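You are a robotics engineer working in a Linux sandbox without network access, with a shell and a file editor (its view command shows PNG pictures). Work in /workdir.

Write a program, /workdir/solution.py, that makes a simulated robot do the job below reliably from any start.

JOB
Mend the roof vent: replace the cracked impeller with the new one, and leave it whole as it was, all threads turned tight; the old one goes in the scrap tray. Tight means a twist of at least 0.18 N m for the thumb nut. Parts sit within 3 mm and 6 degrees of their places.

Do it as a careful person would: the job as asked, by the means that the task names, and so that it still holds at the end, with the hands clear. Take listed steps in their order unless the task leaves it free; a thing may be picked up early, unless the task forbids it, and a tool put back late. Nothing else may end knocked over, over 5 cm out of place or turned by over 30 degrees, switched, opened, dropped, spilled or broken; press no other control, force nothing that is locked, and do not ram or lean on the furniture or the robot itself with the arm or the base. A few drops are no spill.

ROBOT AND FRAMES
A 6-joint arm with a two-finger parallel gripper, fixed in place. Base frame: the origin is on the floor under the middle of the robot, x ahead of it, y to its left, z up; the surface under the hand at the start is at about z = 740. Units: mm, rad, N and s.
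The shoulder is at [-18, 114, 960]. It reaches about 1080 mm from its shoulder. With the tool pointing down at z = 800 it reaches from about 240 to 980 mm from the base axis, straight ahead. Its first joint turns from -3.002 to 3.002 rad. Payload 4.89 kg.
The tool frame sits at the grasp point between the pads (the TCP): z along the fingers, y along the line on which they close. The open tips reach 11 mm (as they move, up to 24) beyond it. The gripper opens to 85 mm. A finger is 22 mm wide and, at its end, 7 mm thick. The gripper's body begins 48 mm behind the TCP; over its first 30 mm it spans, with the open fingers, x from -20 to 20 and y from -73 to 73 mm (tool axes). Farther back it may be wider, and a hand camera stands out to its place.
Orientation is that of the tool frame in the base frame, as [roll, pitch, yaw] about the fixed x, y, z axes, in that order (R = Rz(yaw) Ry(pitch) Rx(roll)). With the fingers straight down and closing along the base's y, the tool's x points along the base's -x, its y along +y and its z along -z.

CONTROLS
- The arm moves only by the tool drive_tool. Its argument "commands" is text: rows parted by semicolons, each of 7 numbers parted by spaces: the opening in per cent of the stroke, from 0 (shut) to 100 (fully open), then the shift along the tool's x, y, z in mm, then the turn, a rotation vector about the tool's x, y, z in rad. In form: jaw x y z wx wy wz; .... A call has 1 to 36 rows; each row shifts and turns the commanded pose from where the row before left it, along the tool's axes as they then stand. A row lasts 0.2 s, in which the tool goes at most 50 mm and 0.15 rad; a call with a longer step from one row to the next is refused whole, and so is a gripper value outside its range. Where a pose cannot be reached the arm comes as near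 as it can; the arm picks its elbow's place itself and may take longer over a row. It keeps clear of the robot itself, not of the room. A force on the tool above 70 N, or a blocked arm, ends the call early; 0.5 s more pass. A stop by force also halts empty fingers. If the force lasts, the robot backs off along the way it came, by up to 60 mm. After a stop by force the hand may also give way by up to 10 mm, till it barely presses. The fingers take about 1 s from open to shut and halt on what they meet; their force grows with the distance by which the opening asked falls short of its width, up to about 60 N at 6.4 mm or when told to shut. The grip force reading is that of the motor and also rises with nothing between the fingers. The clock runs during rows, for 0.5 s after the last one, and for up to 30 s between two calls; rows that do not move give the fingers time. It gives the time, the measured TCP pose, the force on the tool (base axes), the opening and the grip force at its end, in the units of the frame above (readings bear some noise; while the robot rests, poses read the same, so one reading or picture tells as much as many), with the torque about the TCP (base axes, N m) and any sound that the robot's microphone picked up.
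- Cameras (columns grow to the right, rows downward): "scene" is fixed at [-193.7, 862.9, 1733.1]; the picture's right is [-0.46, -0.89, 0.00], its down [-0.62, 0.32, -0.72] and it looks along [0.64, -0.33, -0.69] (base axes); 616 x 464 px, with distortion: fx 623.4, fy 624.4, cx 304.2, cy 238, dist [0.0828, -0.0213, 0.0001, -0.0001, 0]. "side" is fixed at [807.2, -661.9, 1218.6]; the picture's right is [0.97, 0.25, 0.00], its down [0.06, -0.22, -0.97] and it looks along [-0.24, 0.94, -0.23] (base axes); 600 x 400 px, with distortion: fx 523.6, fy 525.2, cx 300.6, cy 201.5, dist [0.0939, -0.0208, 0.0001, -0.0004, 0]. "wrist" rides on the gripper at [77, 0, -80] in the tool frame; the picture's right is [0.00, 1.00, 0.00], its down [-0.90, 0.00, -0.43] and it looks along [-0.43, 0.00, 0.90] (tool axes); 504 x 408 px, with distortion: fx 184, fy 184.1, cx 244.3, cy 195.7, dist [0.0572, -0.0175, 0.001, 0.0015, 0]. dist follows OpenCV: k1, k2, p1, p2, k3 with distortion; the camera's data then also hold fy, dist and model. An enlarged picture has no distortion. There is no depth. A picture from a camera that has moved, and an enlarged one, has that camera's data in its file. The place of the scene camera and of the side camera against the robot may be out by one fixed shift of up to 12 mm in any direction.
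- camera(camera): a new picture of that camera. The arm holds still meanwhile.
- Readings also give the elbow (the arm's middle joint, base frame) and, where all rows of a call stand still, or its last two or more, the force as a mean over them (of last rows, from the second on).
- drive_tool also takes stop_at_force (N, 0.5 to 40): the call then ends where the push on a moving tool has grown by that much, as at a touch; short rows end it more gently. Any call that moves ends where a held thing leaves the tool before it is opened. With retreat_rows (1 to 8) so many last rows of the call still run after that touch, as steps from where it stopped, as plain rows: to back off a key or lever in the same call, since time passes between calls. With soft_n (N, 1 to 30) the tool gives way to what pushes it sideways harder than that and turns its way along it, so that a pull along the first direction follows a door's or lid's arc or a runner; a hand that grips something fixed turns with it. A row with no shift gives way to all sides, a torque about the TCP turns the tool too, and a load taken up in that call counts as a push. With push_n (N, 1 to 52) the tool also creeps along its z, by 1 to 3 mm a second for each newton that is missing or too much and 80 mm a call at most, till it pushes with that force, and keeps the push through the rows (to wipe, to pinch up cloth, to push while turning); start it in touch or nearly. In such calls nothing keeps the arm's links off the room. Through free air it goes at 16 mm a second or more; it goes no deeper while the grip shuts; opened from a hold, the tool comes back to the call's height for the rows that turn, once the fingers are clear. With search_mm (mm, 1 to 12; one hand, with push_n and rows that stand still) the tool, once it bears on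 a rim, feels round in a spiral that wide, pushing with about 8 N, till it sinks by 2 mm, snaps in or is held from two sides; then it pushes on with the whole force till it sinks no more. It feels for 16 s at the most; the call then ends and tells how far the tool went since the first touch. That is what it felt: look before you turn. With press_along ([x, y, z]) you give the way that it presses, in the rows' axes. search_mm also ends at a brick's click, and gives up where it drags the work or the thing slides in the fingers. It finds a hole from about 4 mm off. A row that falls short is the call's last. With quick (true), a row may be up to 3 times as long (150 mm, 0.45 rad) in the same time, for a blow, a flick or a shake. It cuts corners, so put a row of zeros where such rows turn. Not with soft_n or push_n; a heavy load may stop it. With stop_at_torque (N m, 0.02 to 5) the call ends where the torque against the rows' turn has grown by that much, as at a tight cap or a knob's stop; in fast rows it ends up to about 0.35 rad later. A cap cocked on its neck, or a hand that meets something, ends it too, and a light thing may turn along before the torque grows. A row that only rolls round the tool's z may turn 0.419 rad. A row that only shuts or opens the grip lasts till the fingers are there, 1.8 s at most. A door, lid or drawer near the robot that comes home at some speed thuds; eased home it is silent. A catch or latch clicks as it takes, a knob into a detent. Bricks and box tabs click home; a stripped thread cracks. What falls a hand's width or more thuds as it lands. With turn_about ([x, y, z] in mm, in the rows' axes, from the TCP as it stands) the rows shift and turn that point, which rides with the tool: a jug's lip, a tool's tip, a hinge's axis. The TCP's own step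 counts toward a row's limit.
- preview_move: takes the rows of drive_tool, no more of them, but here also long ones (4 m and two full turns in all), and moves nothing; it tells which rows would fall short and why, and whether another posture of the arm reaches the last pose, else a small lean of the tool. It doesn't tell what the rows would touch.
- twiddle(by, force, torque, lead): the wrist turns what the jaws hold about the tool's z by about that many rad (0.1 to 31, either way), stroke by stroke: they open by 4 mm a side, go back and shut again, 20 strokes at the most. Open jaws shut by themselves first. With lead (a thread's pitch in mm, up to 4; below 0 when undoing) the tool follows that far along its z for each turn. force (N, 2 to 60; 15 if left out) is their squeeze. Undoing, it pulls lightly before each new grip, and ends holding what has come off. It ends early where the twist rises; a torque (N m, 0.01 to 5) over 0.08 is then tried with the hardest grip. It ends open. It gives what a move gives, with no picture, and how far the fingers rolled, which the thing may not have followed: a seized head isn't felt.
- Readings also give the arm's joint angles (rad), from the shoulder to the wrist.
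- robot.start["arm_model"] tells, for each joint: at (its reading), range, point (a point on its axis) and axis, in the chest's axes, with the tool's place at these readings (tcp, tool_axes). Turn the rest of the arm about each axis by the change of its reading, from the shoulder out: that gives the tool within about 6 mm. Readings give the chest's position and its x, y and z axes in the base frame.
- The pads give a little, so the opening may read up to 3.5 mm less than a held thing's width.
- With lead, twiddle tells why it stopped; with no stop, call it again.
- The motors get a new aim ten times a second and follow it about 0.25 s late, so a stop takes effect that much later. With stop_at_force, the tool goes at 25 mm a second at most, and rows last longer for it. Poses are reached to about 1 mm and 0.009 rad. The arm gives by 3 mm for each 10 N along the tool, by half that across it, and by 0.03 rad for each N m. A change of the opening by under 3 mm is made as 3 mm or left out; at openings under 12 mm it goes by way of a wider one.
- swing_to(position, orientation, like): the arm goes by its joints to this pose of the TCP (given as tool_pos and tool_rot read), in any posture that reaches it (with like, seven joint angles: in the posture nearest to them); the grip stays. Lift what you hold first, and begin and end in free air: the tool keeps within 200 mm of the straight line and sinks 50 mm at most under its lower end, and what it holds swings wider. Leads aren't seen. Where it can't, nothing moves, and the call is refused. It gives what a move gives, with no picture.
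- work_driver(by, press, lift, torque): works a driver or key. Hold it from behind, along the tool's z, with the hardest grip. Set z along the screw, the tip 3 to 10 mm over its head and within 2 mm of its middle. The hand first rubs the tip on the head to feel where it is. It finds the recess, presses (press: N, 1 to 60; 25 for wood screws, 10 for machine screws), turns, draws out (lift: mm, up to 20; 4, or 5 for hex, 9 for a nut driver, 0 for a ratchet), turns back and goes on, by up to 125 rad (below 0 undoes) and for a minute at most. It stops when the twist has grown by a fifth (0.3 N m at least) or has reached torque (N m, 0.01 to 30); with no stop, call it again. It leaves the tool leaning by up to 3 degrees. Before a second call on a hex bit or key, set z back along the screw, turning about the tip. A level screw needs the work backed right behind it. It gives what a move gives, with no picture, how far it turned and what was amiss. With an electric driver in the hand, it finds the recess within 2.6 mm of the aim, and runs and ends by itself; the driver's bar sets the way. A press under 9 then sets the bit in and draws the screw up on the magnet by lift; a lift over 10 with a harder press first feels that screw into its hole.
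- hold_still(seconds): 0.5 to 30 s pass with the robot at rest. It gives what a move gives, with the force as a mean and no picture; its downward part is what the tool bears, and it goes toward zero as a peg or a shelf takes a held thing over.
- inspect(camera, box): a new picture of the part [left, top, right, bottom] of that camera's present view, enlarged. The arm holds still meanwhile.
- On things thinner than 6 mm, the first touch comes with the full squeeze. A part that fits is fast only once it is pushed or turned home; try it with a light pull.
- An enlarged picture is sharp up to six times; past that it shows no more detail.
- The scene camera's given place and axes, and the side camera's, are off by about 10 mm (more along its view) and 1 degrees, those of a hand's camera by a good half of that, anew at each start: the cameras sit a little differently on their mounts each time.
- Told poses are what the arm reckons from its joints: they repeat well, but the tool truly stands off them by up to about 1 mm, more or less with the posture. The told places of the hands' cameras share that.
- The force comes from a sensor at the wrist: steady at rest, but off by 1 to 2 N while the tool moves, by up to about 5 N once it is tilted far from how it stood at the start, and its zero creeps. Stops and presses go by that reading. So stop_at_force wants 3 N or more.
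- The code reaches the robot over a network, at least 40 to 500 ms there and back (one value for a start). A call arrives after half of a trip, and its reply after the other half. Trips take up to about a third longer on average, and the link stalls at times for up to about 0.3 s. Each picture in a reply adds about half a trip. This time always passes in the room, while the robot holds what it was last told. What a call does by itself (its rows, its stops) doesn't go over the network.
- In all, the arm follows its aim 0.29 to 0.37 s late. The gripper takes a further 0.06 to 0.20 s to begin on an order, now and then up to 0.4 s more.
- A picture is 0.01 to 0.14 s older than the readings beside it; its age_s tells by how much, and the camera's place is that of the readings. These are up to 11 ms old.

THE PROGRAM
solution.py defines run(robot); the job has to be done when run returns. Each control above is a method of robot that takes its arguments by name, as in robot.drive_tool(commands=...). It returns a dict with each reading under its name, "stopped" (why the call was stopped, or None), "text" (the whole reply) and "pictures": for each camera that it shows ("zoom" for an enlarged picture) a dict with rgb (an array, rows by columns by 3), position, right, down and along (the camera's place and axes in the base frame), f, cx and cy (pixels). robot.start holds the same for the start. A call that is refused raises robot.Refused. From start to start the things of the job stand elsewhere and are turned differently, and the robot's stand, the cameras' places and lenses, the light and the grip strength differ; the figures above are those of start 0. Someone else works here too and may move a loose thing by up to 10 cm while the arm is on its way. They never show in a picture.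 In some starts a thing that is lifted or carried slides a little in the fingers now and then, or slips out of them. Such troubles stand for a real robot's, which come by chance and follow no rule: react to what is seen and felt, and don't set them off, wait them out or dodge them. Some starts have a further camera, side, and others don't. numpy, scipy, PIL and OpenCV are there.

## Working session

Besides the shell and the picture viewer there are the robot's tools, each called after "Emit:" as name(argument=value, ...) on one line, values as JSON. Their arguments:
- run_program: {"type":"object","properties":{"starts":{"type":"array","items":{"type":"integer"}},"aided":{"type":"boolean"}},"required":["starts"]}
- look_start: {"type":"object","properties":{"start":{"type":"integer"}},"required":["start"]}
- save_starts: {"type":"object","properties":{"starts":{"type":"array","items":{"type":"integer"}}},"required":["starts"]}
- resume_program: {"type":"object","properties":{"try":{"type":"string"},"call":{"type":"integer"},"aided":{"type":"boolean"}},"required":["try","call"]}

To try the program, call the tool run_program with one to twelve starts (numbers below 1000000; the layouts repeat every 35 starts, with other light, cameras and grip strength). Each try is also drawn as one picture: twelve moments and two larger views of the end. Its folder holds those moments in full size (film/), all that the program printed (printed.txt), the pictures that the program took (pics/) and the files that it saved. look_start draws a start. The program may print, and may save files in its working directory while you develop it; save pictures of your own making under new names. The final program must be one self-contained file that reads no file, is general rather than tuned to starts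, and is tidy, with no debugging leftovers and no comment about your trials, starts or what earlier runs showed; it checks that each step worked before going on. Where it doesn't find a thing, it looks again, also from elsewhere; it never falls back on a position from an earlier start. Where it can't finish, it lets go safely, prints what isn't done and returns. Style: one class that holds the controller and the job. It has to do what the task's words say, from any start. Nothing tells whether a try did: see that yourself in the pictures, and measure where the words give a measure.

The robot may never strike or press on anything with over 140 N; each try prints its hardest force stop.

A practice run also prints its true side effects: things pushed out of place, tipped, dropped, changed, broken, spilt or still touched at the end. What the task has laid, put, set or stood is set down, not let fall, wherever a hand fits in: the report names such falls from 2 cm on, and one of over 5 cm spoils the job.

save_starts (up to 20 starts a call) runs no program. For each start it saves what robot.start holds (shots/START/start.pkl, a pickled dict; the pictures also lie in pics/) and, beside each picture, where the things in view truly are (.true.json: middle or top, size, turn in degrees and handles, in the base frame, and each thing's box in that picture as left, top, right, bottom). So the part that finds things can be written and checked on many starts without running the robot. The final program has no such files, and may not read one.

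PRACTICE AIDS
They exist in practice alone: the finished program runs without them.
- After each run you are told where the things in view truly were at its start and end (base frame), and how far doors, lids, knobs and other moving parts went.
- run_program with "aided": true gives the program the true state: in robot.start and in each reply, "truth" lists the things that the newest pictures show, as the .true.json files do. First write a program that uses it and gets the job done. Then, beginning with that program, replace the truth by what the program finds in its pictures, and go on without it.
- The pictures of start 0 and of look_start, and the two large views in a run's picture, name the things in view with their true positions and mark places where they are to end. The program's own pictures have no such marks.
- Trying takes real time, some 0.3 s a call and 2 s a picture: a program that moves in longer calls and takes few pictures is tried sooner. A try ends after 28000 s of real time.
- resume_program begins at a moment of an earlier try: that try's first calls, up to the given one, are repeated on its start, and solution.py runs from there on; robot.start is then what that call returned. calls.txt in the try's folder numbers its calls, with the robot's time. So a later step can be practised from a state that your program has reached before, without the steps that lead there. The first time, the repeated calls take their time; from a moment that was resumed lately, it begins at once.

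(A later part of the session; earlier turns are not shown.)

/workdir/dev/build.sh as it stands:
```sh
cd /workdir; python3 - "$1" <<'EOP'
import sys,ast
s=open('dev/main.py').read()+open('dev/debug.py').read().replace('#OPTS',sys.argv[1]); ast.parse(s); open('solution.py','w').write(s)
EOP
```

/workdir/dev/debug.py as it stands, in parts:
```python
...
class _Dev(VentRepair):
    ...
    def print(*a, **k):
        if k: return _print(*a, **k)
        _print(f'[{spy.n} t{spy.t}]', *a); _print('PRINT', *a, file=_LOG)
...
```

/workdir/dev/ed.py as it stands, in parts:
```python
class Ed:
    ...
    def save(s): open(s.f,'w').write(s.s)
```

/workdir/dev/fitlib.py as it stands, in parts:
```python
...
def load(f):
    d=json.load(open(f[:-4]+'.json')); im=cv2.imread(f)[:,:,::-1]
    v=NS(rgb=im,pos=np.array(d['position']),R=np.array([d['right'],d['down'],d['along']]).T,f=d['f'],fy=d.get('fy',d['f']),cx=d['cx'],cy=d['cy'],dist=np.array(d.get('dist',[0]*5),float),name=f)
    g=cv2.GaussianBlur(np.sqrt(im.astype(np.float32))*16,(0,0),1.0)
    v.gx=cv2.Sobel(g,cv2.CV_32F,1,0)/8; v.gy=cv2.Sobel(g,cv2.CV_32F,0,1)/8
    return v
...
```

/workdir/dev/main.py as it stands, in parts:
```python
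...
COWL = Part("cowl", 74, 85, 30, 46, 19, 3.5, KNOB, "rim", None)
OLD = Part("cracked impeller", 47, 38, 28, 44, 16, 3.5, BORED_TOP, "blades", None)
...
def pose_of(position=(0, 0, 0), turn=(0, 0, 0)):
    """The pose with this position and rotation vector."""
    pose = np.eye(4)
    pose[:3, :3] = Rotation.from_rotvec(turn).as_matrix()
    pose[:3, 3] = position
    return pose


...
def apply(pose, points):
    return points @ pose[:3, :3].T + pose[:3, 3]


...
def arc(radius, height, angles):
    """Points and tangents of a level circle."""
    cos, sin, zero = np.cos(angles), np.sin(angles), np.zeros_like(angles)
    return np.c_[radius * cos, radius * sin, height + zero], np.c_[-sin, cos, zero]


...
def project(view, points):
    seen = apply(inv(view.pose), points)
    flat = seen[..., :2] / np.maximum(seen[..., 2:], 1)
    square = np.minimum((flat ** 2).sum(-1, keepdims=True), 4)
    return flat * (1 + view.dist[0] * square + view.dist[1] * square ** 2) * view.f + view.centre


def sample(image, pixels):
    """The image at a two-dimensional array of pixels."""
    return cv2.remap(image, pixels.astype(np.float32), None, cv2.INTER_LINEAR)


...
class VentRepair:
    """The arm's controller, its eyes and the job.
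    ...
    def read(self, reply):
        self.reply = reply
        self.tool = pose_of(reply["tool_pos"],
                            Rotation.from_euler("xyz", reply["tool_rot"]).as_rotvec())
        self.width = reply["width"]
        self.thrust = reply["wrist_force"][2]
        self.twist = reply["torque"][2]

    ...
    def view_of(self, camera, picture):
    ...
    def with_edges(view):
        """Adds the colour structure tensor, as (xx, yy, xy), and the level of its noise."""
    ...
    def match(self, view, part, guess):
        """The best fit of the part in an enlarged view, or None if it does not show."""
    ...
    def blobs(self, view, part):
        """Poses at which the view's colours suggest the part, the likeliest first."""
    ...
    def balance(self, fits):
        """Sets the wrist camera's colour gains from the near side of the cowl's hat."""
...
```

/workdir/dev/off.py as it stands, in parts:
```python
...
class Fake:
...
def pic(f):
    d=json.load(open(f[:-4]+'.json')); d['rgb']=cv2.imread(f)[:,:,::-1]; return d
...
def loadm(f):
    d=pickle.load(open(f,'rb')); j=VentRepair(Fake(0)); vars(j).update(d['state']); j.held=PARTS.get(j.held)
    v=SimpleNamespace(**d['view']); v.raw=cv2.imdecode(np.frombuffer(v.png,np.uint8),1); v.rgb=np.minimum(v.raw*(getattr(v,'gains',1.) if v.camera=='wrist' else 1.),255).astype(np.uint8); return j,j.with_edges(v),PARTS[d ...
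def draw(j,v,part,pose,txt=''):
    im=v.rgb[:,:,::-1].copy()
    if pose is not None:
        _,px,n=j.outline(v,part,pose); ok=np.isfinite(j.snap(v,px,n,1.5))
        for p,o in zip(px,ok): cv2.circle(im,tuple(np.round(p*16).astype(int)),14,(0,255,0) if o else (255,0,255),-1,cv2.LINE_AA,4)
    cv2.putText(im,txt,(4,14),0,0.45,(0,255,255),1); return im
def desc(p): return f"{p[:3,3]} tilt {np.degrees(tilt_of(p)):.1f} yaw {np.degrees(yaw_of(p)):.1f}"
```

```bash
cd /workdir && cat > /tmp/c2.py <<'E'
import sys; sys.path.insert(0,'/workdir/dev')
from off import *
job=VentRepair(Fake(0)); job.width=44; job.in_sight=lambda view,p: np.ones(p.shape[:-1],bool)
def V(n): return job.with_edges(job.view_of('wrist',pic(f'runs/050_start1001/pics/{n}.png')))
fits=[job.match(V(f'{n:03d}_zoom'),COWL,pose_of((633,541,873))) for n in (8,10,13,16,19,22)]
job.balance([f for f in fits if f]); print(job.gains)
job.vent=np.array([633,541,740.])
for n in ('191','193'):
    f=job.match(V(n+'_zoom'),OLD,pose_of((762,396,782))); print(n,f and (f.quality,f.pose[:3,3]))
for n in ('195','203','211','217','224','230'):
    print(n,[g[:2,3].round().tolist() for g in job.blobs(V(n+'_wrist'),OLD)])
E
python /tmp/c2.py
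```

```text
[1.   1.13 1.22]
191 (np.float64(0.9008620689655172), array([761.02, 394.26, 780.74]))
193 (np.float64(0.7838983050847458), array([761.15, 393.45, 780.12]))
195 [[653.0, 613.0], [825.0, 489.0], [293.0, 489.0], [333.0, 429.0]]
203 [[269.0, 601.0], [869.0, 361.0], [777.0, 341.0], [689.0, 313.0]]
211 [[917.0, 417.0], [545.0, 289.0], [497.0, 397.0], [537.0, 801.0]]
217 [[357.0, 665.0], [861.0, 465.0], [873.0, 401.0], [889.0, 281.0]]
224 [[557.0, 545.0], [445.0, 733.0], [421.0, 673.0], [621.0, 565.0]]
230 [[717.0, 409.0], [765.0, 457.0], [437.0, 649.0], [549.0, 765.0]]
```

```bash
cd /workdir && cat > /tmp/c3.py <<'E'
import sys; sys.path.insert(0,'/workdir/dev')
from off import *
j,v,part,d=loadm('runs/031_start138/m102.pkl'); pose=d['pose']
print(desc(pose),d['truth'] and (d['truth']['centre'],d['truth']['tilt']),j.held and j.held.name)
x,y,_=apply(inv(pose),v.pose[:3,3])
for r,h,s in ((9,0,3),(14,-5,.7)):
    p=arc(r,h,np.arctan2(y,x)+np.linspace(-s,s,12))[0]
    c=sample(v.rgb,project(v,apply(pose,p))[None]); print(c[0].T); print(np.round(cv2.cvtColor(c.astype(np.float32)/255,cv2.COLOR_RGB2HSV)[0].T,2))
cv2.imwrite('/tmp/a.png',np.hstack([v.rgb[:,:,::-1],draw(j,v,part,pose)]))
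E
python /tmp/c3.py
```

```text
[563.53 634.13 766.01] tilt 2.6 yaw 0.0 ([563.0, 634.0, 763.0], 180) None
[[255 255 254 255 235 181 237 255 255 254 255 254]
 [254 253 254 254 222 168 225 254 254 254 254 253]
 [197 204 209 207 204 149 207 207 198 194 198 195]]
[[58.97 57.65 60.   58.75 34.84 35.62 36.   58.75 58.95 60.   58.95 58.98]
 [ 0.23  0.2   0.18  0.19  0.13  0.18  0.13  0.19  0.22  0.24  0.22  0.23]
 [ 1.    1.    1.    1.    0.92  0.71  0.93  1.    1.    1.    1.    1.  ]]
[[140 149 154 159 159 155 146 130 115 113 120 124]
 [130 140 145 149 149 145 137 121 106 104 112 116]
 [118 126 132 135 136 132 123 108  94  90  96  99]]
[[32.73 36.52 35.45 35.   33.91 33.91 36.52 35.45 34.29 36.52 40.   40.8 ]
 [ 0.16  0.15  0.14  0.15  0.14  0.15  0.16  0.17  0.18  0.2   0.2   0.2 ]
 [ 0.55  0.58  0.6   0.62  0.62  0.61  0.57  0.51  0.45  0.44  0.47  0.49]]
```

View /tmp/a.png

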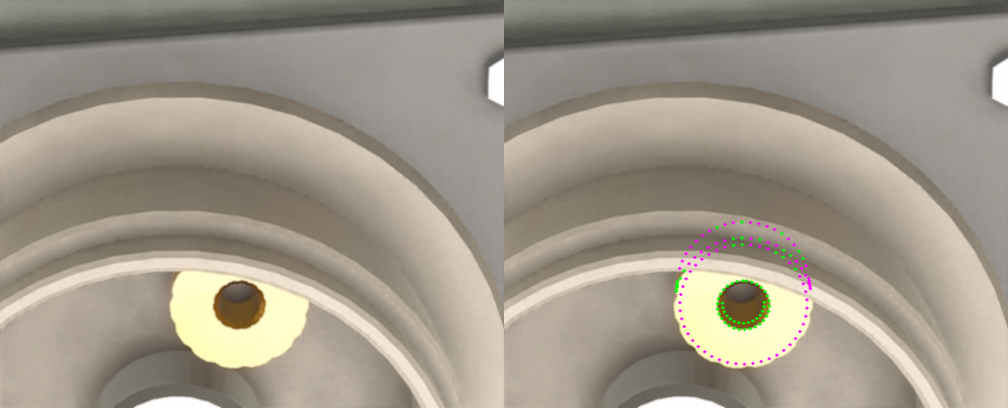

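```bash
cd /workdir && cp dev/main.py dev/main_v10.py && sh dev/build.sh "" && tail -c 200 solution.py
```

```text
.vent + SEAT[p] * UP) for p in (COWL, NUT, OLD)}; j.fallen.add(COWL); j.where[COWL] = pose_of((*AT, j.bench + 85))
    j.bring(COWL, j.park, j.parked); print('parked', ''.join(j.story)); j.withdraw()
```

Emit:
run_program(starts=[1001,1003,1011,249,250,251,252,253,254,255,256,257], aided=false)

```text
start 1001: the program ran to its end; ended at 566 s after 301 calls; force stops 0; side effects: none; picture: runs/051_start1001/film.png
truly, at the start (base frame, mm): new impeller middle [544.0, 712.0, 759.0], turned -81.0 degrees; vent cowl middle [633.0, 541.0, 831.0], turned -45.0 degrees; cracked impeller middle [634.0, 540.0, 795.0], turned -45.0 degrees; scrap top [760.0, 400.0, 744.0], turned -45.0 degrees
truly, at the end (base frame, mm): new impeller middle [632.0, 540.0, 795.0], turned -118.0 degrees; vent cowl middle [633.0, 541.0, 831.0], turned -53.0 degrees; cracked impeller middle [762.0, 397.0, 763.0], turned -58.0 degrees; scrap top [760.0, 400.0, 744.0], turned -45.0 degrees; scrap tray middle [760.0, 400.0, 755.0], turned -45.0 degrees; lock collar middle [827.0, 248.0, 748.0], turned -45.0 degrees
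[35 t65.4] Setback: the cowl slipped out of the fingers
[48 t82.9] Taking the cowl again
[301 t565.6] The vent is mended.

start 1003: the program ran to its end; ended at 629 s after 288 calls; force stops 0; side effects: none; picture: runs/051_start1003/film.png
truly, at the start (base frame, mm): new impeller middle [432.0, 525.0, 759.0], turned 85.0 degrees; vent cowl middle [598.0, 647.0, 831.0], turned -45.0 degrees; cracked impeller middle [598.0, 646.0, 795.0], turned -45.0 degrees; scrap top [725.0, 506.0, 744.0], turned -45.0 degrees
truly, at the end (base frame, mm): new impeller middle [597.0, 648.0, 795.0], turned 100.0 degrees; vent cowl middle [598.0, 647.0, 831.0], turned -45.0 degrees; cracked impeller middle [727.0, 502.0, 763.0], turned -58.0 degrees; scrap top [725.0, 506.0, 744.0], turned -45.0 degrees; scrap tray middle [725.0, 506.0, 755.0], turned -45.0 degrees; lock collar middle [792.0, 354.0, 748.0], turned -45.0 degrees; leaflet middle [813.0, 790.0, 873.0], turned -39.0 degrees
[288 t628.4] The vent is mended.

start 1011: the program ran to its end; ended at 614 s after 294 calls; force stops 0; side effects: none; picture: runs/051_start1011/film.png
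truly, at the start (base frame, mm): new impeller middle [410.0, 533.0, 759.0], turned -128.0 degrees; vent cowl middle [562.0, 612.0, 831.0], turned -45.0 degrees; cracked impeller middle [563.0, 611.0, 795.0], turned -45.0 degrees; scrap top [689.0, 470.0, 744.0], turned -45.0 degrees
truly, at the end (base frame, mm): new impeller middle [561.0, 611.0, 795.0], turned -116.0 degrees; vent cowl middle [562.0, 612.0, 831.0], turned -50.0 degrees; cracked impeller middle [692.0, 467.0, 763.0], turned -59.0 degrees; scrap top [689.0, 470.0, 744.0], turned -45.0 degrees; scrap tray middle [689.0, 470.0, 755.0], turned -45.0 degrees; lock collar middle [757.0, 318.0, 748.0], turned -45.0 degrees
[294 t613.8] The vent is mended.

start 249: the program ran to its end; ended at 578 s after 301 calls; force stops 0; side effects: none; picture: runs/051_start249/film.png
truly, at the start (base frame, mm): new impeller middle [558.0, 758.0, 759.0], turned 161.0 degrees; vent cowl middle [703.0, 612.0, 831.0], turned -45.0 degrees; cracked impeller middle [704.0, 611.0, 795.0], turned -45.0 degrees; scrap top [831.0, 471.0, 744.0], turned -45.0 degrees
truly, at the end (base frame, mm): new impeller middle [702.0, 612.0, 795.0], turned 171.0 degrees; vent cowl middle [703.0, 612.0, 831.0], turned -45.0 degrees; cracked impeller middle [833.0, 467.0, 763.0], turned -56.0 degrees; scrap top [831.0, 471.0, 744.0], turned -45.0 degrees; scrap tray middle [831.0, 471.0, 755.0], turned -45.0 degrees
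[301 t578.0] The vent is mended.

start 250: the program ran to its end; ended at 550 s after 286 calls; force stops 0; side effects: none; picture: runs/051_start250/film.png
truly, at the start (base frame, mm): new impeller middle [450.0, 483.0, 759.0], turned 97.0 degrees; vent cowl middle [668.0, 506.0, 831.0], turned -45.0 degrees; cracked impeller middle [669.0, 505.0, 795.0], turned -45.0 degrees; scrap top [795.0, 364.0, 744.0], turned -45.0 degrees
truly, at the end (base frame, mm): new impeller middle [668.0, 507.0, 795.0], turned 99.0 degrees; vent cowl middle [668.0, 506.0, 831.0], turned -45.0 degrees; cracked impeller middle [798.0, 361.0, 763.0], turned -58.0 degrees; scrap top [795.0, 364.0, 744.0], turned -45.0 degrees; scrap tray middle [795.0, 364.0, 755.0], turned -45.0 degrees; leaflet middle [861.0, 672.0, 873.0], turned -45.0 degrees
[286 t549.5] The vent is mended.

start 251: the program ran to its end; ended at 559 s after 288 calls; force stops 0; side effects: none; picture: runs/051_start251/film.png
truly, at the start (base frame, mm): new impeller middle [510.0, 721.0, 759.0], turned -9.0 degrees; vent cowl middle [668.0, 647.0, 831.0], turned -45.0 degrees; cracked impeller middle [669.0, 646.0, 795.0], turned -45.0 degrees; scrap top [795.0, 506.0, 744.0], turned -45.0 degrees
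truly, at the end (base frame, mm): new impeller middle [669.0, 646.0, 795.0], turned -45.0 degrees; vent cowl middle [668.0, 647.0, 831.0], turned -45.0 degrees; cracked impeller middle [797.0, 502.0, 763.0], turned -57.0 degrees; scrap top [795.0, 506.0, 744.0], turned -45.0 degrees; scrap tray middle [795.0, 506.0, 755.0], turned -45.0 degrees; lock collar middle [863.0, 354.0, 748.0], turned -45.0 degrees; leaflet middle [846.0, 834.0, 873.0], turned -34.0 degrees
[288 t559.0] The vent is mended.

start 252: the program ran to its end; ended at 554 s after 292 calls; force stops 0; side effects: none; picture: runs/051_start252/film.png
truly, at the start (base frame, mm): new impeller middle [508.0, 692.0, 759.0], turned 0.0 degrees; vent cowl middle [703.0, 612.0, 831.0], turned -45.0 degrees; cracked impeller middle [704.0, 611.0, 795.0], turned -45.0 degrees; scrap top [831.0, 471.0, 744.0], turned -45.0 degrees
truly, at the end (base frame, mm): new impeller middle [705.0, 611.0, 795.0], turned -46.0 degrees; vent cowl middle [703.0, 612.0, 831.0], turned -45.0 degrees; cracked impeller middle [833.0, 467.0, 763.0], turned -57.0 degrees; scrap top [831.0, 471.0, 744.0], turned -45.0 degrees; scrap tray middle [831.0, 471.0, 755.0], turned -45.0 degrees; lock collar middle [898.0, 319.0, 748.0], turned -45.0 degrees
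[292 t554.1] The vent is mended.

start 253: the program ran to its end; ended at 600 s after 295 calls; force stops 0; side effects: none; picture: runs/051_start253/film.png
truly, at the start (base frame, mm): new impeller middle [529.0, 698.0, 759.0], turned 96.0 degrees; vent cowl middle [704.0, 612.0, 831.0], turned -45.0 degrees; cracked impeller middle [705.0, 611.0, 795.0], turned -45.0 degrees; scrap top [831.0, 470.0, 744.0], turned -45.0 degrees
truly, at the end (base frame, mm): new impeller middle [703.0, 613.0, 795.0], turned 99.0 degrees; vent cowl middle [704.0, 612.0, 831.0], turned -45.0 degrees; cracked impeller middle [833.0, 466.0, 763.0], turned -57.0 degrees; scrap top [831.0, 470.0, 744.0], turned -45.0 degrees; scrap tray middle [831.0, 470.0, 755.0], turned -45.0 degrees; leaflet middle [824.0, 806.0, 873.0], turned -39.0 degrees; lock collar middle [898.0, 318.0, 748.0], turned -45.0 degrees
[295 t600.0] The vent is mended.

start 254: the program ran to its end; ended at 565 s after 292 calls; force stops 0; side effects: none; picture: runs/051_start254/film.png
truly, at the start (base frame, mm): new impeller middle [538.0, 690.0, 759.0], turned 29.0 degrees; vent cowl middle [704.0, 612.0, 831.0], turned -45.0 degrees; cracked impeller middle [705.0, 611.0, 795.0], turned -45.0 degrees; scrap top [831.0, 470.0, 744.0], turned -45.0 degrees
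truly, at the end (base frame, mm): new impeller middle [705.0, 613.0, 795.0], turned 27.0 degrees; vent cowl middle [704.0, 612.0, 831.0], turned -45.0 degrees; cracked impeller middle [829.0, 470.0, 763.0], turned -56.0 degrees; scrap top [831.0, 470.0, 744.0], turned -45.0 degrees; scrap tray middle [831.0, 470.0, 755.0], turned -45.0 degrees; lock collar middle [898.0, 318.0, 748.0], turned -45.0 degrees
[292 t564.8] The vent is mended.

start 255: the program ran to its end; ended at 591 s after 286 calls; force stops 0; side effects: none; picture: runs/051_start255/film.png
truly, at the start (base frame, mm): new impeller middle [362.0, 549.0, 759.0], turned 41.0 degrees; vent cowl middle [598.0, 647.0, 831.0], turned -45.0 degrees; cracked impeller middle [598.0, 646.0, 795.0], turned -45.0 degrees; scrap top [725.0, 506.0, 744.0], turned -45.0 degrees
truly, at the end (base frame, mm): new impeller middle [599.0, 648.0, 795.0], turned 26.0 degrees; vent cowl middle [598.0, 647.0, 831.0], turned -45.0 degrees; cracked impeller middle [726.0, 502.0, 763.0], turned -58.0 degrees; scrap top [725.0, 506.0, 744.0], turned -45.0 degrees; scrap tray middle [725.0, 506.0, 755.0], turned -45.0 degrees; lock collar middle [792.0, 354.0, 748.0], turned -45.0 degrees; leaflet middle [739.0, 866.0, 873.0], turned -40.0 degrees
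[286 t591.1] The vent is mended.

start 256: the program ran to its end; ended at 555 s after 299 calls; force stops 0; side effects: none; picture: runs/051_start256/film.png
truly, at the start (base frame, mm): new impeller middle [452.0, 632.0, 759.0], turned -104.0 degrees; vent cowl middle [598.0, 506.0, 831.0], turned -45.0 degrees; cracked impeller middle [598.0, 505.0, 795.0], turned -45.0 degrees; scrap top [725.0, 364.0, 744.0], turned -45.0 degrees
truly, at the end (base frame, mm): new impeller middle [597.0, 505.0, 795.0], turned -117.0 degrees; vent cowl middle [598.0, 506.0, 831.0], turned -45.0 degrees; cracked impeller middle [727.0, 362.0, 763.0], turned -58.0 degrees; scrap top [725.0, 364.0, 744.0], turned -45.0 degrees; scrap tray middle [725.0, 364.0, 755.0], turned -45.0 degrees
[299 t555.0] The vent is mended.

start 257: the program ran to its end; ended at 695 s after 369 calls; force stops 0; side effects: none; picture: runs/051_start257/film.png
truly, at the start (base frame, mm): new impeller middle [500.0, 657.0, 759.0], turned 37.0 degrees; vent cowl middle [668.0, 577.0, 831.0], turned -45.0 degrees; cracked impeller middle [669.0, 576.0, 795.0], turned -45.0 degrees; scrap top [795.0, 435.0, 744.0], turned -45.0 degrees
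truly, at the end (base frame, mm): new impeller middle [669.0, 577.0, 795.0], turned 27.0 degrees; vent cowl middle [668.0, 577.0, 831.0], turned -49.0 degrees; cracked impeller middle [798.0, 437.0, 763.0], turned -40.0 degrees; scrap top [796.0, 435.0, 744.0], turned -45.0 degrees; scrap tray middle [796.0, 435.0, 755.0], turned -45.0 degrees; leaflet middle [791.0, 761.0, 873.0], turned -43.0 degrees; lock collar middle [863.0, 283.0, 748.0], turned -45.0 degrees
[123 t233.4] Setback: the thumb nut slipped out of the fingers
[136 t250.2] Taking the thumb nut again
[170 t311.6] Setback: the cracked impeller slipped out of the fingers
[200 t364.0] Taking the cracked impeller again
[336 t637.6] Setback: the cowl slipped out of the fingers
[344 t649.8] Taking the cowl again
[369 t695.3] The vent is mended.
```

```bash
cd /workdir && cp dev/main.py solution.py && grep -h GAINS runs/051_*/log.txt | tr '\n' ' '; ls runs/050_start1003/pics | grep png | tr '\n' ' '
```

```text
  GAINS [1.   1.13 1.21]   GAINS [1.03 1.01 1.  ]   GAINS [1.02 1.   1.02]   GAINS [1.02 1.   1.01]   GAINS [1.03 1.02 1.  ]   GAINS [1.08 1.07 1.  ]   GAINS [1.   1.04 1.02]   GAINS [1.03 1.   1.01]   GAINS [1.   1.01 1.02]   GAINS [1.06 1.03 1.  ]   GAINS [1.01 1.01 1.  ]   GAINS [1.   1.05 1.11] 000_scene.png 000_side.png 000_wrist.png 001_scene.png 002_zoom.png 006_zoom.png 008_zoom.png 011_zoom.png 013_zoom.png 016_zoom.png 019_zoom.png 022_zoom.png 031_wrist.png 035_zoom.png 040_zoom.png 048_zoom.png 055_zoom.png 059_wrist.png 063_zoom.png 068_zoom.png 152_zoom.png 158_zoom.png 161_wrist.png 165_zoom.png 166_wrist.png 170_zoom.png 175_wrist.png 178_zoom.png 184_zoom.png 185_wrist.png 188_wrist.png 191_wrist.png 192_zoom.png 195_zoom.png 199_zoom.png 204_zoom.png 208_zoom.png 214_zoom.png 217_wrist.png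 220_zoom.png 229_zoom.png 231_zoom.png 238_zoom.png 244_zoom.png 249_zoom.png 254_zoom.png 259_zoom.png 265_zoom.png 272_zoom.png 283_zoom.png 287_zoom.png 291_zoom.png 296_zoom.png 312_zoom.png 314_zoom.png 316_zoom.png 318_zoom.png 330_zoom.png 332_zoom.png 334_zoom.png 337_zoom.png 352_zoom.png 356_zoom.png 360_zoom.png 363_zoom.png 433_zoom.png 436_wrist.png 439_zoom.png 443_zoom.png 447_zoom.png 461_zoom.png 
```

View /workdir/runs/050_start1003/film.png

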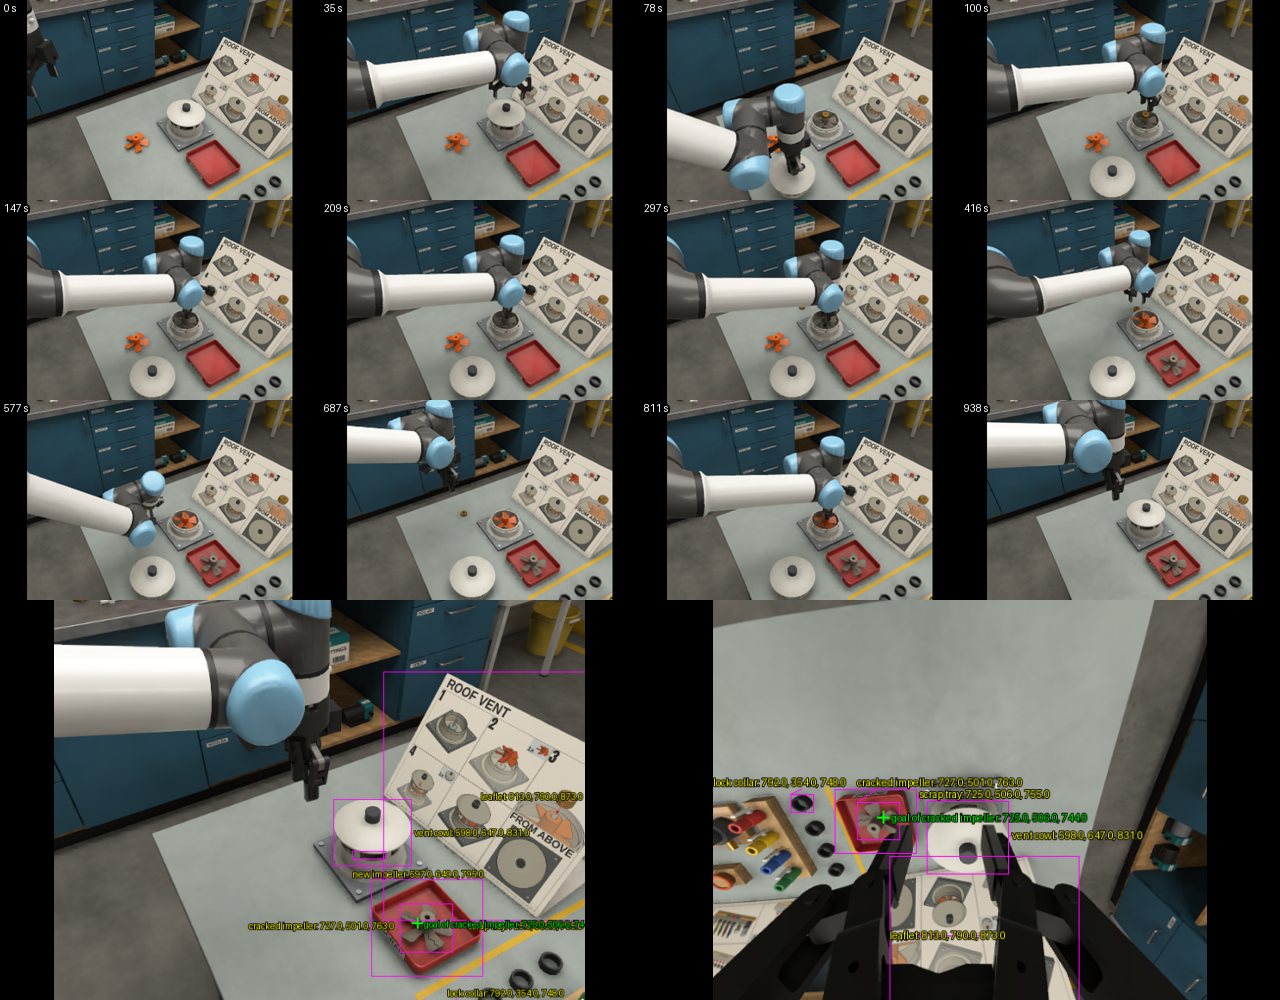

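```bash
cd /workdir && python - <<'E'
from PIL import Image, ImageDraw
import json
names='158_zoom 217_wrist 220_zoom 229_zoom 231_zoom 238_zoom 244_zoom 249_zoom 254_zoom 259_zoom 265_zoom 272_zoom 283_zoom 287_zoom 291_zoom 296_zoom 312_zoom 330_zoom 352_zoom 360_zoom'.split()
W,H=315,255
im=Image.new('RGB',(5*W,4*H))
for i,n in enumerate(names):
    p=Image.open(f'runs/050_start1003/pics/{n}.png').convert('RGB'); j=json.load(open(f'runs/050_start1003/pics/{n}.json'))
    p=p.resize((W,H)); ImageDraw.Draw(p).text((4,4),n+str([round(x) for x in j['position']]),fill=(255,0,255))
    im.paste(p,((i%5)*W,(i//5)*H))
im.save('/tmp/m.png')
E
```

```text
(no output)
```

View /tmp/m.png

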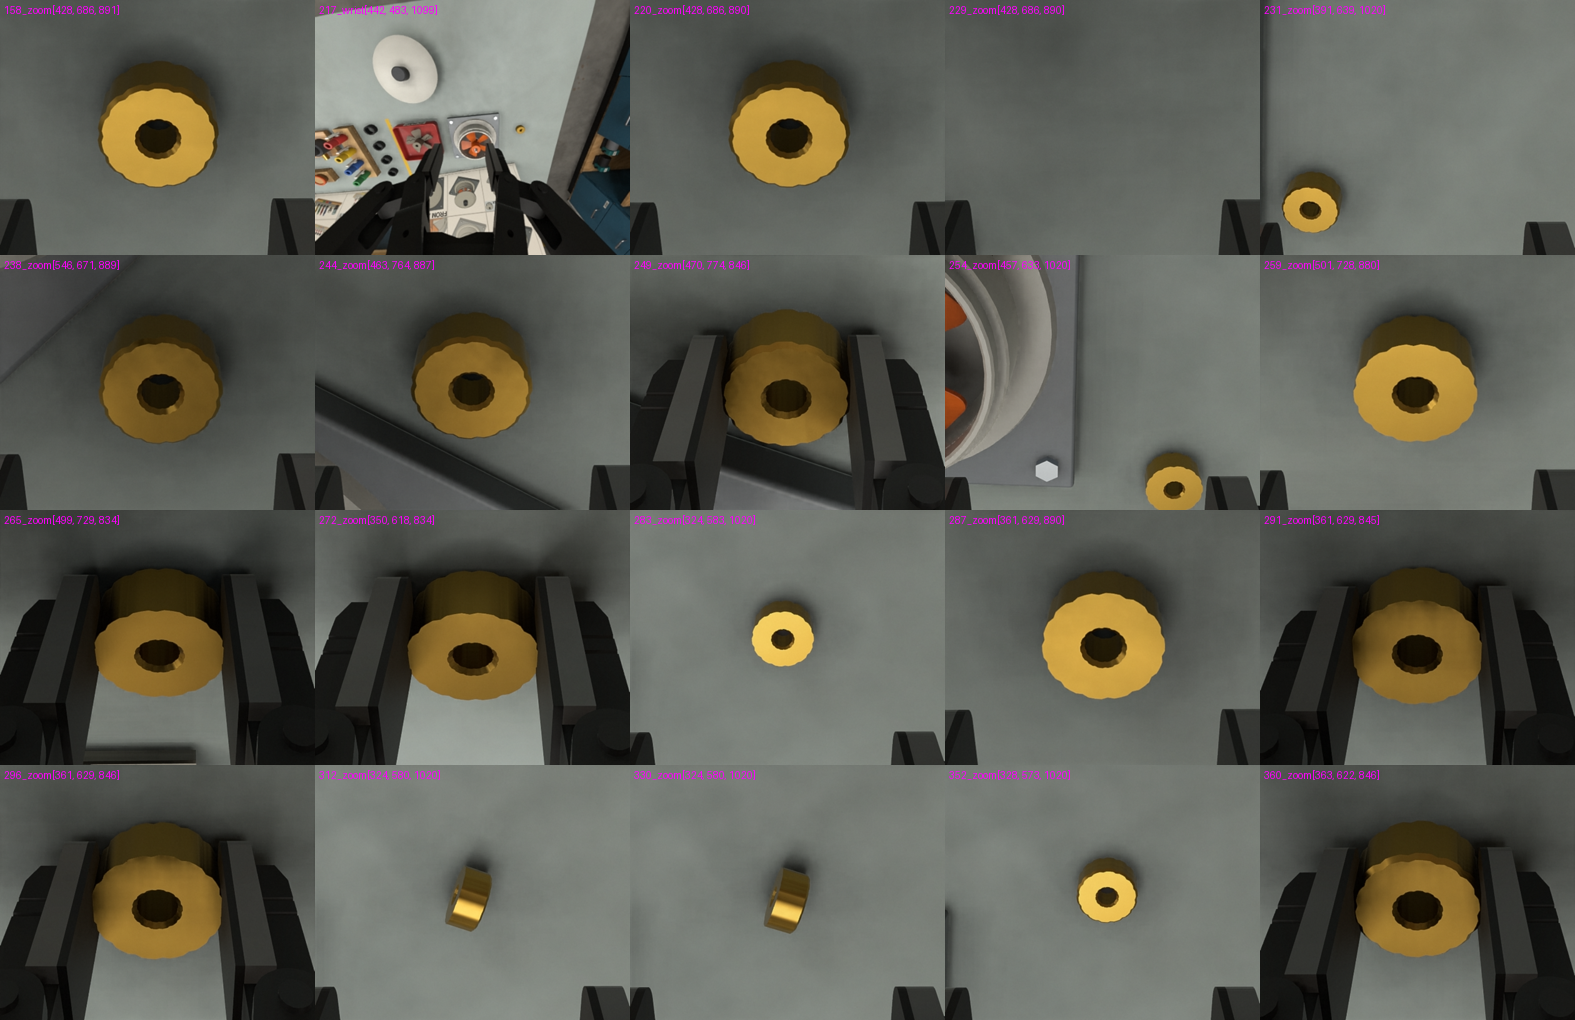

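```bash
cd /workdir && cmp dev/main.py solution.py && echo same && python - <<'E'
import ast,re
s=open('/workdir/solution.py').read(); t=ast.parse(s)
names=[n.name for n in ast.walk(t) if isinstance(n,ast.FunctionDef)]+[x.id for n in t.body if isinstance(n,ast.Assign) for x in ast.walk(n) if isinstance(x,ast.Name) and isinstance(x.ctx,ast.Store)]
print('unused:',[n for n in names if len(re.findall(r'\b'+n+r'\b',s))<2], 'longest line',max(map(len,s.split('\n'))), 'classes',[n.name for n in t.body if isinstance(n,ast.ClassDef)])
E
sed -n 1452,1495p solution.py
```

```text
same
unused: ['run', '__init__'] longest line 100 classes ['VentRepair']
            self.bring(NUT, self.park, self.parked)
            self.bring(NEW, self.fit_impeller, self.secured)
        return self.bring(NUT, deliver, arrived)

    def clear_spindle(self):
        """Scraps the cracked impeller. The repair goes on if that is lost once it is off."""
        try:
            self.bring(OLD, self.scrap, self.scrapped)
        except LookupError as trouble:
            if self.fitted() == OLD:
                raise
            self.placed.discard(OLD)
            print(f"Setback: {trouble}")

    def withdraw(self):
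        """Ends with the hand empty and clear of the work."""
        for _ in range(ATTEMPTS):
            try:
                self.let_go()
                if self.vent is not None:
                    self.stand_back()
                return
            except self.troubles as trouble:
                print(f"Setback: {trouble}")

    def mend(self):
        try:
            self.find_vent()
            self.bring(COWL, self.park, self.parked)
            self.bring_nut(self.park, self.parked)
            self.clear_spindle()
            self.bring(NEW, self.fit_impeller, self.secured)
            self.bring_nut(self.screw_on, self.secured)
            self.bring(COWL, self.snap_on, self.secured)
        except (LookupError, *self.troubles) as trouble:
            print(f"Gave up: {trouble}.")
        self.withdraw()
        left = [task for part, task in TASKS.items() if part not in self.placed & self.checked]
        print(f"Not done: {', '.join(left)}." if left else "The vent is mended.")


def run(robot):
    VentRepair(robot).mend()
```

Emit:
run_program(starts=[1012,1013,1014,1015,1016,1017,1018,1019,1020,1021,1022,1023], aided=false)

```text
start 1012: the program ran to its end; ended at 637 s after 285 calls; force stops 0; side effects: none; picture: runs/052_start1012/film.png
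truly, at the start (base frame, mm): new impeller middle [467.0, 646.0, 759.0], turned 117.0 degrees; vent cowl middle [668.0, 576.0, 831.0], turned -45.0 degrees; cracked impeller middle [669.0, 575.0, 795.0], turned -45.0 degrees; scrap top [795.0, 435.0, 744.0], turned -45.0 degrees
truly, at the end (base frame, mm): new impeller middle [668.0, 578.0, 795.0], turned 102.0 degrees; vent cowl middle [668.0, 576.0, 831.0], turned -45.0 degrees; cracked impeller middle [797.0, 431.0, 763.0], turned -58.0 degrees; scrap top [795.0, 435.0, 744.0], turned -45.0 degrees; scrap tray middle [795.0, 435.0, 755.0], turned -45.0 degrees
The vent is mended.

start 1013: the program ran to its end; ended at 510 s after 284 calls; force stops 0; side effects: none; picture: runs/052_start1013/film.png
truly, at the start (base frame, mm): new impeller middle [438.0, 734.0, 759.0], turned 28.0 degrees; vent cowl middle [598.0, 647.0, 831.0], turned -45.0 degrees; cracked impeller middle [598.0, 646.0, 795.0], turned -45.0 degrees; scrap top [725.0, 506.0, 744.0], turned -45.0 degrees
truly, at the end (base frame, mm): new impeller middle [599.0, 648.0, 795.0], turned 27.0 degrees; vent cowl middle [598.0, 647.0, 831.0], turned -45.0 degrees; cracked impeller middle [727.0, 502.0, 763.0], turned -59.0 degrees; scrap top [725.0, 506.0, 744.0], turned -45.0 degrees; scrap tray middle [725.0, 506.0, 755.0], turned -45.0 degrees; lock collar middle [792.0, 354.0, 748.0], turned -45.0 degrees; leaflet middle [796.0, 810.0, 873.0], turned -28.0 degrees
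The vent is mended.

start 1014: the program ran to its end; ended at 514 s after 287 calls; force stops 0; side effects: none; picture: runs/052_start1014/film.png
truly, at the start (base frame, mm): new impeller middle [488.0, 707.0, 759.0], turned 69.0 degrees; vent cowl middle [597.0, 577.0, 831.0], turned -45.0 degrees; cracked impeller middle [598.0, 576.0, 795.0], turned -45.0 degrees; scrap top [725.0, 435.0, 744.0], turned -45.0 degrees
truly, at the end (base frame, mm): new impeller middle [598.0, 577.0, 795.0], turned 27.0 degrees; vent cowl middle [597.0, 577.0, 831.0], turned -45.0 degrees; cracked impeller middle [726.0, 432.0, 763.0], turned -59.0 degrees; scrap top [725.0, 435.0, 744.0], turned -45.0 degrees; scrap tray middle [725.0, 435.0, 755.0], turned -45.0 degrees; leaflet middle [705.0, 767.0, 873.0], turned -40.0 degrees; lock collar middle [792.0, 283.0, 748.0], turned -45.0 degrees
The vent is mended.

start 1015: the program ran to its end; ended at 527 s after 284 calls; force stops 0; side effects: none; picture: runs/052_start1015/film.png
truly, at the start (base frame, mm): new impeller middle [462.0, 475.0, 759.0], turned -95.0 degrees; vent cowl middle [598.0, 576.0, 831.0], turned -45.0 degrees; cracked impeller middle [598.0, 575.0, 795.0], turned -45.0 degrees; scrap top [725.0, 435.0, 744.0], turned -45.0 degrees
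truly, at the end (base frame, mm): new impeller middle [597.0, 575.0, 795.0], turned -117.0 degrees; vent cowl middle [598.0, 576.0, 831.0], turned -45.0 degrees; cracked impeller middle [727.0, 431.0, 763.0], turned -59.0 degrees; scrap top [725.0, 435.0, 744.0], turned -45.0 degrees; scrap tray middle [725.0, 435.0, 755.0], turned -45.0 degrees; leaflet middle [789.0, 722.0, 873.0], turned -51.0 degrees; lock collar middle [792.0, 283.0, 748.0], turned -45.0 degrees
The vent is mended.

start 1016: the program ran to its end; ended at 576 s after 284 calls; force stops 0; side effects: none; picture: runs/052_start1016/film.png
truly, at the start (base frame, mm): new impeller middle [357.0, 739.0, 759.0], turned -54.0 degrees; vent cowl middle [491.0, 612.0, 831.0], turned -45.0 degrees; cracked impeller middle [492.0, 611.0, 795.0], turned -45.0 degrees; scrap top [619.0, 470.0, 744.0], turned -45.0 degrees; red valve middle [745.0, 265.0, 779.0], turned -45.0 degrees; lock collar middle [686.0, 318.0, 748.0], turned -45.0 degrees; yellow valve middle [783.0, 303.0, 779.0], turned -45.0 degrees
truly, at the end (base frame, mm): new impeller middle [493.0, 611.0, 795.0], turned -45.0 degrees; vent cowl middle [491.0, 612.0, 831.0], turned -45.0 degrees; cracked impeller middle [620.0, 467.0, 763.0], turned -60.0 degrees; scrap top [619.0, 470.0, 744.0], turned -45.0 degrees; scrap tray middle [619.0, 470.0, 755.0], turned -45.0 degrees; lock collar middle [686.0, 318.0, 748.0], turned -45.0 degrees; lock collar middle [732.0, 365.0, 748.0], turned -45.0 degrees; leaflet middle [626.0, 832.0, 873.0], turned -47.0 degrees
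The vent is mended.

start 1017: the program ran to its end; ended at 560 s after 299 calls; force stops 0; side effects: none; picture: runs/052_start1017/film.png
truly, at the start (base frame, mm): new impeller middle [538.0, 726.0, 759.0], turned 45.0 degrees; vent cowl middle [704.0, 612.0, 831.0], turned -45.0 degrees; cracked impeller middle [705.0, 611.0, 795.0], turned -45.0 degrees; scrap top [831.0, 470.0, 744.0], turned -45.0 degrees
truly, at the end (base frame, mm): new impeller middle [705.0, 613.0, 795.0], turned 27.0 degrees; vent cowl middle [704.0, 612.0, 831.0], turned -44.0 degrees; cracked impeller middle [833.0, 467.0, 763.0], turned -56.0 degrees; scrap top [831.0, 470.0, 744.0], turned -45.0 degrees; scrap tray middle [831.0, 470.0, 755.0], turned -45.0 degrees; leaflet middle [930.0, 728.0, 873.0], turned -50.0 degrees; lock collar middle [898.0, 318.0, 748.0], turned -45.0 degrees
Setback: the cowl slipped out of the fingers
The vent is mended.

start 1018: the program ran to its end; ended at 555 s after 290 calls; force stops 0; side effects: none; picture: runs/052_start1018/film.png
truly, at the start (base frame, mm): new impeller middle [410.0, 746.0, 759.0], turned 128.0 degrees; vent cowl middle [562.0, 682.0, 831.0], turned -45.0 degrees; cracked impeller middle [563.0, 681.0, 795.0], turned -45.0 degrees; scrap top [689.0, 541.0, 744.0], turned -45.0 degrees
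truly, at the end (base frame, mm): new impeller middle [562.0, 684.0, 795.0], turned 99.0 degrees; vent cowl middle [562.0, 682.0, 831.0], turned -45.0 degrees; cracked impeller middle [690.0, 537.0, 763.0], turned -58.0 degrees; scrap top [689.0, 541.0, 744.0], turned -45.0 degrees; scrap tray middle [689.0, 541.0, 755.0], turned -45.0 degrees; lock collar middle [757.0, 389.0, 748.0], turned -45.0 degrees; leaflet middle [762.0, 849.0, 873.0], turned -30.0 degrees; lock collar middle [803.0, 436.0, 748.0], turned -45.0 degrees
The vent is mended.

start 1019: the program ran to its end; ended at 519 s after 295 calls; force stops 0; side effects: none; picture: runs/052_start1019/film.png
truly, at the start (base frame, mm): new impeller middle [558.0, 758.0, 759.0], turned 161.0 degrees; vent cowl middle [704.0, 612.0, 831.0], turned -45.0 degrees; cracked impeller middle [705.0, 611.0, 795.0], turned -45.0 degrees; scrap top [831.0, 470.0, 744.0], turned -45.0 degrees
truly, at the end (base frame, mm): new impeller middle [702.0, 612.0, 795.0], turned 166.0 degrees; vent cowl middle [704.0, 612.0, 831.0], turned -48.0 degrees; cracked impeller middle [833.0, 467.0, 763.0], turned -56.0 degrees; scrap top [831.0, 470.0, 744.0], turned -45.0 degrees; scrap tray middle [831.0, 470.0, 755.0], turned -45.0 degrees; lock collar middle [898.0, 318.0, 748.0], turned -45.0 degrees
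The vent is mended.

start 1020: the program ran to its end; ended at 583 s after 283 calls; force stops 0; side effects: none; picture: runs/052_start1020/film.png
truly, at the start (base frame, mm): new impeller middle [450.0, 483.0, 759.0], turned 97.0 degrees; vent cowl middle [668.0, 506.0, 831.0], turned -45.0 degrees; cracked impeller middle [669.0, 505.0, 795.0], turned -45.0 degrees; scrap top [795.0, 364.0, 744.0], turned -45.0 degrees
truly, at the end (base frame, mm): new impeller middle [668.0, 507.0, 795.0], turned 99.0 degrees; vent cowl middle [668.0, 506.0, 831.0], turned -45.0 degrees; cracked impeller middle [798.0, 361.0, 763.0], turned -58.0 degrees; scrap top [795.0, 364.0, 744.0], turned -45.0 degrees; scrap tray middle [795.0, 364.0, 755.0], turned -45.0 degrees; leaflet middle [861.0, 672.0, 873.0], turned -45.0 degrees
The vent is mended.

start 1021: the program ran to its end; ended at 572 s after 293 calls; force stops 0; side effects: none; picture: runs/052_start1021/film.png
truly, at the start (base frame, mm): new impeller middle [510.0, 722.0, 759.0], turned -9.0 degrees; vent cowl middle [668.0, 647.0, 831.0], turned -45.0 degrees; cracked impeller middle [669.0, 646.0, 795.0], turned -45.0 degrees; scrap top [795.0, 506.0, 744.0], turned -45.0 degrees
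truly, at the end (base frame, mm): new impeller middle [669.0, 646.0, 795.0], turned -45.0 degrees; vent cowl middle [668.0, 647.0, 831.0], turned -45.0 degrees; cracked impeller middle [798.0, 503.0, 763.0], turned -57.0 degrees; scrap top [795.0, 506.0, 744.0], turned -45.0 degrees; scrap tray middle [795.0, 506.0, 755.0], turned -45.0 degrees; lock collar middle [863.0, 354.0, 748.0], turned -45.0 degrees; leaflet middle [846.0, 834.0, 873.0], turned -34.0 degrees
The vent is mended.

start 1022: the program ran to its end; ended at 584 s after 301 calls; force stops 0; side effects: none; picture: runs/052_start1022/film.png
truly, at the start (base frame, mm): new impeller middle [509.0, 692.0, 759.0], turned 0.0 degrees; vent cowl middle [704.0, 612.0, 831.0], turned -45.0 degrees; cracked impeller middle [705.0, 611.0, 795.0], turned -45.0 degrees; scrap top [831.0, 470.0, 744.0], turned -45.0 degrees
truly, at the end (base frame, mm): new impeller middle [705.0, 611.0, 795.0], turned -40.0 degrees; vent cowl middle [704.0, 612.0, 831.0], turned -45.0 degrees; cracked impeller middle [833.0, 466.0, 763.0], turned -57.0 degrees; scrap top [831.0, 470.0, 744.0], turned -45.0 degrees; scrap tray middle [831.0, 470.0, 755.0], turned -45.0 degrees; lock collar middle [898.0, 318.0, 748.0], turned -45.0 degrees
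The vent is mended.

start 1023: the program ran to its end; ended at 552 s after 292 calls; force stops 0; side effects: none; picture: runs/052_start1023/film.png
truly, at the start (base frame, mm): new impeller middle [529.0, 698.0, 759.0], turned 96.0 degrees; vent cowl middle [704.0, 612.0, 831.0], turned -45.0 degrees; cracked impeller middle [705.0, 611.0, 795.0], turned -45.0 degrees; scrap top [831.0, 470.0, 744.0], turned -45.0 degrees
truly, at the end (base frame, mm): new impeller middle [703.0, 613.0, 795.0], turned 98.0 degrees; vent cowl middle [704.0, 612.0, 831.0], turned -45.0 degrees; cracked impeller middle [834.0, 467.0, 763.0], turned -56.0 degrees; scrap top [831.0, 470.0, 744.0], turned -45.0 degrees; scrap tray middle [831.0, 470.0, 755.0], turned -45.0 degrees; leaflet middle [824.0, 806.0, 873.0], turned -39.0 degrees; lock collar middle [898.0, 318.0, 748.0], turned -45.0 degrees
The vent is mended.
```

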